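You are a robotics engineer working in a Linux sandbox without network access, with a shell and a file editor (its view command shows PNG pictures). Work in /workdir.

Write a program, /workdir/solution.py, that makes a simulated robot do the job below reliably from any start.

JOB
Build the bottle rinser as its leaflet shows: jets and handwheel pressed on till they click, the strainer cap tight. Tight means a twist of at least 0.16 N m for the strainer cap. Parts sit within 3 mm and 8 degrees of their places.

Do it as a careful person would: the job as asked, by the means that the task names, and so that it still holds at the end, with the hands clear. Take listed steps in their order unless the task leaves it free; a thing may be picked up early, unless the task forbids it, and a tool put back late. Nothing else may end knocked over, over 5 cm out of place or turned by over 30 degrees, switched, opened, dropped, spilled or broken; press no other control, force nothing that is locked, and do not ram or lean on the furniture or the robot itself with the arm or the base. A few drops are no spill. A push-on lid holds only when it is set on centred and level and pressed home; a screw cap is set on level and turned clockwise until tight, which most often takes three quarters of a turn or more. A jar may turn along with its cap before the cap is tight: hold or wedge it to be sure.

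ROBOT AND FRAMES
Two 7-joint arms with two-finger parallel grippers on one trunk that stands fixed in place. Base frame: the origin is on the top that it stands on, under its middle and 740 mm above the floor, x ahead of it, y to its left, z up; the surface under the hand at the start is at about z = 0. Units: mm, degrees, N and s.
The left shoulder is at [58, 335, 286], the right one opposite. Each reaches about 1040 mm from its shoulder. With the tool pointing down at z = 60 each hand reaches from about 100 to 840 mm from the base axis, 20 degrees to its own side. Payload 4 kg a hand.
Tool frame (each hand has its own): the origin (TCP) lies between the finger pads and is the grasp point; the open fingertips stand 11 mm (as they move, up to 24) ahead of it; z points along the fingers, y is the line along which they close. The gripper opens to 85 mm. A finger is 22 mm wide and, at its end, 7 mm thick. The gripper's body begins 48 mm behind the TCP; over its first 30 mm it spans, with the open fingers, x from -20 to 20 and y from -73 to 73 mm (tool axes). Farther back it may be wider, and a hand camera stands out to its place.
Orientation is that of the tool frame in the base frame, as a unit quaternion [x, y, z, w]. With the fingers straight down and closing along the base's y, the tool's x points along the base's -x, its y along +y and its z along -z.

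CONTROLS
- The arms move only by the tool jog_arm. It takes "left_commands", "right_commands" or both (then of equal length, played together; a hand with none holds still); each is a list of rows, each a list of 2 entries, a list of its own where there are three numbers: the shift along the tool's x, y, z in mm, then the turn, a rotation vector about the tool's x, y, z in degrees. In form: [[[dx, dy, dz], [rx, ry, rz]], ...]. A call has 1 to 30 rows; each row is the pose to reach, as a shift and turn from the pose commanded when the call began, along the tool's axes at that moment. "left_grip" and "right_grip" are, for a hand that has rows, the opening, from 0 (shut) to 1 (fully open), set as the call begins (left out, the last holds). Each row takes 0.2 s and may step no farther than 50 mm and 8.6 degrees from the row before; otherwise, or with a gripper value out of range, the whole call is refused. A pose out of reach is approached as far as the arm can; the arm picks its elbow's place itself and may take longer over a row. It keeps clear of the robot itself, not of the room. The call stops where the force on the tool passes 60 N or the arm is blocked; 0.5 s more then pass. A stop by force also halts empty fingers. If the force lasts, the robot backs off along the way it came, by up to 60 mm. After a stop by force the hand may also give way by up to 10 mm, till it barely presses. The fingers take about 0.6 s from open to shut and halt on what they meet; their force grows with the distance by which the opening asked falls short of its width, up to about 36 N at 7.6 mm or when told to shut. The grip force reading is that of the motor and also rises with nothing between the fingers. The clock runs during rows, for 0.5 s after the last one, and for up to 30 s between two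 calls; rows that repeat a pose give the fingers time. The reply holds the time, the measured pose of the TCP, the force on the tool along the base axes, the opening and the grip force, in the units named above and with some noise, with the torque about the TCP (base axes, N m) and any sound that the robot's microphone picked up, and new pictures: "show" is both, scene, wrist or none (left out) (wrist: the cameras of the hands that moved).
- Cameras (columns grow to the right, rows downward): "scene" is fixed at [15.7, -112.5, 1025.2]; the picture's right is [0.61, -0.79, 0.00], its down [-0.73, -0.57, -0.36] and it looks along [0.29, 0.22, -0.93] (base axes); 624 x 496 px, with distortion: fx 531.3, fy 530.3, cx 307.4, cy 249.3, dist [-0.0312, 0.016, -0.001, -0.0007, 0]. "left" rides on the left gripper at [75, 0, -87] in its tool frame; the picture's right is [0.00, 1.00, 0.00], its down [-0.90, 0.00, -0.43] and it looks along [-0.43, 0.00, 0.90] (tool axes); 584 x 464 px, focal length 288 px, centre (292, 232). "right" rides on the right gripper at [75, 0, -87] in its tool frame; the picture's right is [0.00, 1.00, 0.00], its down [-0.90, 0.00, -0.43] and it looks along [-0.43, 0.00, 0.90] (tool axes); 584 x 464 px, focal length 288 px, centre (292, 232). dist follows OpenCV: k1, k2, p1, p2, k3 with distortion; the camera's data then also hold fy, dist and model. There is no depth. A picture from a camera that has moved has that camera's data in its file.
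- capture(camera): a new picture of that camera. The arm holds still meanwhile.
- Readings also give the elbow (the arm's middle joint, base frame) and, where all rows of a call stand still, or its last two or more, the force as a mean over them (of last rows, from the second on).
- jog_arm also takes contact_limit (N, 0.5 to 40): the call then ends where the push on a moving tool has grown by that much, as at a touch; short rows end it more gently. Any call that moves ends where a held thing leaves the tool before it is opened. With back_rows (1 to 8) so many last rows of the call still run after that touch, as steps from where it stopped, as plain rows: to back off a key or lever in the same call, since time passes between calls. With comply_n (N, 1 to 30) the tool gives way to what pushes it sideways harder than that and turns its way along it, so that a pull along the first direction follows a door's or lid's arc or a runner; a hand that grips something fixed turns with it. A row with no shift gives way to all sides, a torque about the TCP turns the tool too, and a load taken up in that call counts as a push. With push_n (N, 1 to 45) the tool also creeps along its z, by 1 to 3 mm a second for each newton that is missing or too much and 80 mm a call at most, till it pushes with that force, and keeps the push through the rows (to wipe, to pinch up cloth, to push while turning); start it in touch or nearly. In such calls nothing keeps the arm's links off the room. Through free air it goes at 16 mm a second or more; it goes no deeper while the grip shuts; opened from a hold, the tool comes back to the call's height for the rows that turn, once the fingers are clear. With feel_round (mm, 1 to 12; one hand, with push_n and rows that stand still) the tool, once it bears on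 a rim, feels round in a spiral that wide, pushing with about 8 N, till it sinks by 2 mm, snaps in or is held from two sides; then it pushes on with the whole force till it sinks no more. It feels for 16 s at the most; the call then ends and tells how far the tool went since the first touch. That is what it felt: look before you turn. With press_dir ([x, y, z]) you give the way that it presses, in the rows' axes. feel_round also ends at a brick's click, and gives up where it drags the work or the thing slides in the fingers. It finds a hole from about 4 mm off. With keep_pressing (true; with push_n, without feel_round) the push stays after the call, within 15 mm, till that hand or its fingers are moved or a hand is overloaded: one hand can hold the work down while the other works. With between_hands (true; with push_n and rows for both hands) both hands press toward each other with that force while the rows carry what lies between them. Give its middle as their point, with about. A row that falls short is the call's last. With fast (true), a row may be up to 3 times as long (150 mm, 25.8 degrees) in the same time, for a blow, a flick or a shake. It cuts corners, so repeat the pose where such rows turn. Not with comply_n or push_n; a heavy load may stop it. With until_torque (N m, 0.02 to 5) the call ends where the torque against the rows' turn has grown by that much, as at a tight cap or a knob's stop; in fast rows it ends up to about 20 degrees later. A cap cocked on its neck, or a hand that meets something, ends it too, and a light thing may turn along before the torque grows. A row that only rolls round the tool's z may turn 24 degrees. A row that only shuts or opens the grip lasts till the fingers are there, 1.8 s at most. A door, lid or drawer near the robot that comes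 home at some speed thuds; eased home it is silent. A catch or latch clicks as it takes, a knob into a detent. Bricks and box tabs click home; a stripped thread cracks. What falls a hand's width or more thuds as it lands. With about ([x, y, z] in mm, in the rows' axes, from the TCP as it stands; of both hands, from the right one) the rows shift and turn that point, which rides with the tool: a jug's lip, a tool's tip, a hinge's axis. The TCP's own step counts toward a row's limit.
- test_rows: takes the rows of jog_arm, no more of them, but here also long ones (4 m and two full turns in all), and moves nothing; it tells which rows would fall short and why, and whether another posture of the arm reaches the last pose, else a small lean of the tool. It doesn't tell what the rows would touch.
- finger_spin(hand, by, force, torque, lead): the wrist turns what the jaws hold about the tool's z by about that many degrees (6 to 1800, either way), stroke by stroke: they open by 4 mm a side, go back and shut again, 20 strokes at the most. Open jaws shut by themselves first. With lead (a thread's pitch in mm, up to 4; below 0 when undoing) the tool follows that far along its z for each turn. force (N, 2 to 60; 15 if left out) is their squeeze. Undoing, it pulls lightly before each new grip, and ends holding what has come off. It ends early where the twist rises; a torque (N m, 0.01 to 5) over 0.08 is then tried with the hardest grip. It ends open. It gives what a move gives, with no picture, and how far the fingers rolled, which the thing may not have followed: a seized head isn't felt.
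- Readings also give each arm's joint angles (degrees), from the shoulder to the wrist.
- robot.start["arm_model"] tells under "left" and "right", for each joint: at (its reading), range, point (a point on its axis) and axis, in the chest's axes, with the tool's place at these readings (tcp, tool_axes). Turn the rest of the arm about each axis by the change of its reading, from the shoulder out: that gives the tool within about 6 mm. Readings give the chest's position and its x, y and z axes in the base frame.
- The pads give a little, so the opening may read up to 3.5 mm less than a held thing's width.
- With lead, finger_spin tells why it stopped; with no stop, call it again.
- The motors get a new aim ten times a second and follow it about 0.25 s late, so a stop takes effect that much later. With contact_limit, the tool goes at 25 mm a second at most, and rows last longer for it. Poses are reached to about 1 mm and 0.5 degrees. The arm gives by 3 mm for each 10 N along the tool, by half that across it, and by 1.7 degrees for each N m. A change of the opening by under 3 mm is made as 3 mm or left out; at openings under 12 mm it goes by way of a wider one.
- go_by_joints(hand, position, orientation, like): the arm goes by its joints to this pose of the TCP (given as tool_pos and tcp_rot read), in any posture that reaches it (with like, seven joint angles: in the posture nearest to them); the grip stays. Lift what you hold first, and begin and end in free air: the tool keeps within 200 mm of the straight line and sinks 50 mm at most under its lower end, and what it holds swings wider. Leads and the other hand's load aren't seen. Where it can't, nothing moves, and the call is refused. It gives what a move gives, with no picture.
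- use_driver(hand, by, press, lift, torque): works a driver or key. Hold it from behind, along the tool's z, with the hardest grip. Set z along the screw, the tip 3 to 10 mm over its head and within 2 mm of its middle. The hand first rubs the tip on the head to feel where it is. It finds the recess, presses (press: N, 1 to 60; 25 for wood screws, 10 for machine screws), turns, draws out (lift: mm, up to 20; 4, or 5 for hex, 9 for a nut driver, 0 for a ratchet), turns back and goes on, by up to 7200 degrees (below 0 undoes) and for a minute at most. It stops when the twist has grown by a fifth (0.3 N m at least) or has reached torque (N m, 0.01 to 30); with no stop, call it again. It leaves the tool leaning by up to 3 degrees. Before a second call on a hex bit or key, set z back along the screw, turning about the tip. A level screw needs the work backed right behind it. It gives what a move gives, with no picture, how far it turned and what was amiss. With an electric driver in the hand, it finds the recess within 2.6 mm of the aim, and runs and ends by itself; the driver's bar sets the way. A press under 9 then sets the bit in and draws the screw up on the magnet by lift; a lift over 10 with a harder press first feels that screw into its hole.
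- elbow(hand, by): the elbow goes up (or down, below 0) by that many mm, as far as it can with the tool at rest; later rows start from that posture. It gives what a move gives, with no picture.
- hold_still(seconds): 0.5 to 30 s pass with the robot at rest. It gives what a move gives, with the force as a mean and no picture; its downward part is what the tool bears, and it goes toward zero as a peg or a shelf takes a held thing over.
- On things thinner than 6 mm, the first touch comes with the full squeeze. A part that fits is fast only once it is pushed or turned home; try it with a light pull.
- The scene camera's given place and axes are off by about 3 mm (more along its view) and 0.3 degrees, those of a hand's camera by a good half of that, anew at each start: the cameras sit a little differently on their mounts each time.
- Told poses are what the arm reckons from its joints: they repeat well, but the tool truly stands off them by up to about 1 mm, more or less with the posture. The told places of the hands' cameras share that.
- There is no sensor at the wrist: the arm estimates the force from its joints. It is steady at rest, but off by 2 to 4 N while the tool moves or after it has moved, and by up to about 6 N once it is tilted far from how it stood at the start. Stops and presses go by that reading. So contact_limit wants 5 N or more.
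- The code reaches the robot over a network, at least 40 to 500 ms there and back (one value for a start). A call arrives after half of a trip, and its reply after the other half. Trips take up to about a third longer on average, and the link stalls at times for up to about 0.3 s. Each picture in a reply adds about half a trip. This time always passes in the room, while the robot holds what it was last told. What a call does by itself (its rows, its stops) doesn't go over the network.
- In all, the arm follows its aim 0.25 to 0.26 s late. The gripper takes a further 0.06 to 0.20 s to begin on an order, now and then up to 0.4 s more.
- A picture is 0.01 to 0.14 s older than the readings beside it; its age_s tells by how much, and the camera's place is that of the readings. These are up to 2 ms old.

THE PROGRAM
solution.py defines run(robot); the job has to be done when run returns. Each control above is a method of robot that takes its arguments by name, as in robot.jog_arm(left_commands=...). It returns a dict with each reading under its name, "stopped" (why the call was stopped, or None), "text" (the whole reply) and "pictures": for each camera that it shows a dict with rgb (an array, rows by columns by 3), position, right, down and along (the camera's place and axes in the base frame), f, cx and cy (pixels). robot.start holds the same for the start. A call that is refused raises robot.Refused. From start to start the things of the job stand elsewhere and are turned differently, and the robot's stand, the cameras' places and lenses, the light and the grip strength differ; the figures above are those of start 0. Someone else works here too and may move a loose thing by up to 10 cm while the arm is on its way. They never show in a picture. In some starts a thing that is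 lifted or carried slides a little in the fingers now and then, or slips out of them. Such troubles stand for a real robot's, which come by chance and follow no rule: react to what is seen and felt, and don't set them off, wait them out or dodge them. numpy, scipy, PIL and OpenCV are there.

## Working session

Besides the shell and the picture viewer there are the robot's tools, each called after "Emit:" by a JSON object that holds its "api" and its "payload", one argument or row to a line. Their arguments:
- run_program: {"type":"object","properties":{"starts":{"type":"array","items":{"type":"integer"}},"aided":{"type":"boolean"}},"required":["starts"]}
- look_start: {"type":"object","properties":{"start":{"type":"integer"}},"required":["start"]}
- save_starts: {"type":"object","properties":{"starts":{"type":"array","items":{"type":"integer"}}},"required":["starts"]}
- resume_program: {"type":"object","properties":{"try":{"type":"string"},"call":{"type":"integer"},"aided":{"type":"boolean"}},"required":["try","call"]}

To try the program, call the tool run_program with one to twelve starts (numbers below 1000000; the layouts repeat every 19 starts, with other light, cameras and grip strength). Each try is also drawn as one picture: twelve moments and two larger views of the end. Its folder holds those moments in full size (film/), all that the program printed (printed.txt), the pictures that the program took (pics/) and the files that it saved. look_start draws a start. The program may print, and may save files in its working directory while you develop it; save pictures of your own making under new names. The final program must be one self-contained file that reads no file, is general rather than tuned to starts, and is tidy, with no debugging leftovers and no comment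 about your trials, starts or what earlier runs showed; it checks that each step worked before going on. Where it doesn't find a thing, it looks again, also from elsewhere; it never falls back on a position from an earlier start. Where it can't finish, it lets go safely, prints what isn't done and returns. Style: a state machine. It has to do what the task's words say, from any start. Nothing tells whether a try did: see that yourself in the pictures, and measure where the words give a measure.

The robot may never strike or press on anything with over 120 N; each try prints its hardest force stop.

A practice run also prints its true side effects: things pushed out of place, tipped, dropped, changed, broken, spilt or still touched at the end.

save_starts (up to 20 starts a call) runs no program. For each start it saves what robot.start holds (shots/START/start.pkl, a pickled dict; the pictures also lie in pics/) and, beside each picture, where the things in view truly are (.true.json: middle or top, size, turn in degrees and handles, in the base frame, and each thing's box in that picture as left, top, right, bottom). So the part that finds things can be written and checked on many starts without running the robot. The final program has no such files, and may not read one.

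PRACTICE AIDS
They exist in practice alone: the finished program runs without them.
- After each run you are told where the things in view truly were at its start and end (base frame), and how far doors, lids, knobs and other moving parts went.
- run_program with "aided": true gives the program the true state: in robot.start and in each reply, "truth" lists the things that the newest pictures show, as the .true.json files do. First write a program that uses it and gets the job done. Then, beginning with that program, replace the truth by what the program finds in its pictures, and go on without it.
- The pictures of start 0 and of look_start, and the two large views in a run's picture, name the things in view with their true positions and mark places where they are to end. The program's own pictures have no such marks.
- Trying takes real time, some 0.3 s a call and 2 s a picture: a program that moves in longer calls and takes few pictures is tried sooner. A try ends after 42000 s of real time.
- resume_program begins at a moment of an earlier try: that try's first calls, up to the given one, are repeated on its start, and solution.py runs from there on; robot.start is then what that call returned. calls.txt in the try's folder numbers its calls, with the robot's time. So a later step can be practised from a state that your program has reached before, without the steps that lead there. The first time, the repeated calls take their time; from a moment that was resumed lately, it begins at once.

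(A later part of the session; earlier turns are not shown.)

Emit:
{"api": "run_program", "payload": {
  "starts": [57000],
  "aided": true
}}

```text
start 57000: the program ran to its end; ended at 2740 s after 1309 calls; force stops 0; side effects: none; picture: runs/033_start57000/film.png
truly, at the start (base frame, mm): cup seal middle [249.0, 340.0, 17.0], turned 168.0 degrees; neck cone middle [199.0, 167.0, 20.0], turned -79.0 degrees; cup seal middle [332.0, 367.0, 5.0], turned -138.0 degrees; neck cone middle [345.0, 173.0, 26.0], turned -90.0 degrees; cup seal middle [142.0, 293.0, 5.0], turned 113.0 degrees; neck cone middle [439.0, 308.0, 26.0], turned 117.0 degrees; cup seal middle [357.0, -162.0, 17.0], turned -90.0 degrees; neck cone middle [439.0, 185.0, 26.0], turned -19.0 degrees; mesh strainer middle [299.0, -308.0, 29.0], turned 36.0 degrees; spray jet middle [514.0, 29.0, 10.0], turned -159.0 degrees; spray jet middle [445.0, -182.0, 57.0], turned -90.0 degrees; spray jet middle [394.0, -312.0, 22.0], turned -128.0 degrees; spray jet middle [342.0, -307.0, 22.0], turned 46.0 degrees; strainer cap middle [398.0, -231.0, 26.0], turned -105.0 degrees; valve handwheel middle [236.0, -160.0, 23.0], turned -74.0 degrees; rinser base middle [338.0, 0.0, 36.0], turned -90.0 degrees
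truly, at the end (base frame, mm): cup seal middle [308.0, 10.0, 43.0], turned 60.0 degrees; neck cone middle [329.0, -232.0, 26.0], turned 147.0 degrees; cup seal middle [224.0, -10.0, 43.0], turned 117.0 degrees; neck cone middle [287.0, 94.0, 61.0], turned 3.0 degrees; cup seal middle [204.0, 74.0, 43.0], turned -156.0 degrees; neck cone middle [307.0, 11.0, 61.0], turned -40.0 degrees; neck cone middle [224.0, -10.0, 61.0], turned -16.0 degrees; spray jet middle [225.0, -10.0, 81.0], turned 58.0 degrees; spray jet middle [289.0, 95.0, 81.0], turned 20.0 degrees; spray jet middle [385.0, -442.0, 10.0], turned 82.0 degrees; spray jet middle [308.0, 11.0, 81.0], turned 111.0 degrees; strainer cap middle [327.0, -59.0, 64.0], turned -163.0 degrees; valve handwheel middle [242.0, -80.0, 59.0], turned 50.0 degrees; blue work t-shirt middle [355.0, 567.0, 44.0], its own corners (two of the hem, then the upper outer ends) [[450.0, 577.0, 5.0], [345.0, 548.0, 2.0], [435.0, 697.0, 12.0], [425.0, 508.0, 1.0]], the middle of its top edge [244.0, 600.0, 5.0], 12% lying open
pick: the jet didn't come along
pick: the jet didn't come along
pick: the jet didn't come along
pick: the jet didn't come along
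pick: the jet didn't come along
secure: the fingers met something
pick: the jet isn't where it was
pick: the jet didn't come along
pick: the cone isn't where it was
pick: the cone isn't where it was
pick: the cone isn't where it was
pick: stopped (right hand): the arm was blocked (forearm on something outside); the commanded pose is now the measured one
pick: stopped (right hand): the arm was blocked (hand on something outside); the commanded pose is now the measured one
carry: stopped (right hand): the arm was blocked; the commanded pose is now the measured one
1 x strainer: home; 1 x cap: tight; 1 x handwheel: home, but no click was heard; 4 x seal: home; 3 x cone: home; 1 x cone: not fitted; 2 x jet: home, but no click was heard; 2 x jet: not fitted
calls 1309 t 2740.3 real 5108 cpu 492 {'survey': 6, 'choose': 59, 'inspect': 42, 'pick': 31, 'carry': 20, 'insert': 16, 'engage': 7, 'leave': 16, 'examine': 41, 'secure': 16, 'offer': 3, 'take': 3, 'recover': 14, 'nudge': 2, 'search': 4, 'set_down': 1, 'finish': 1}
```

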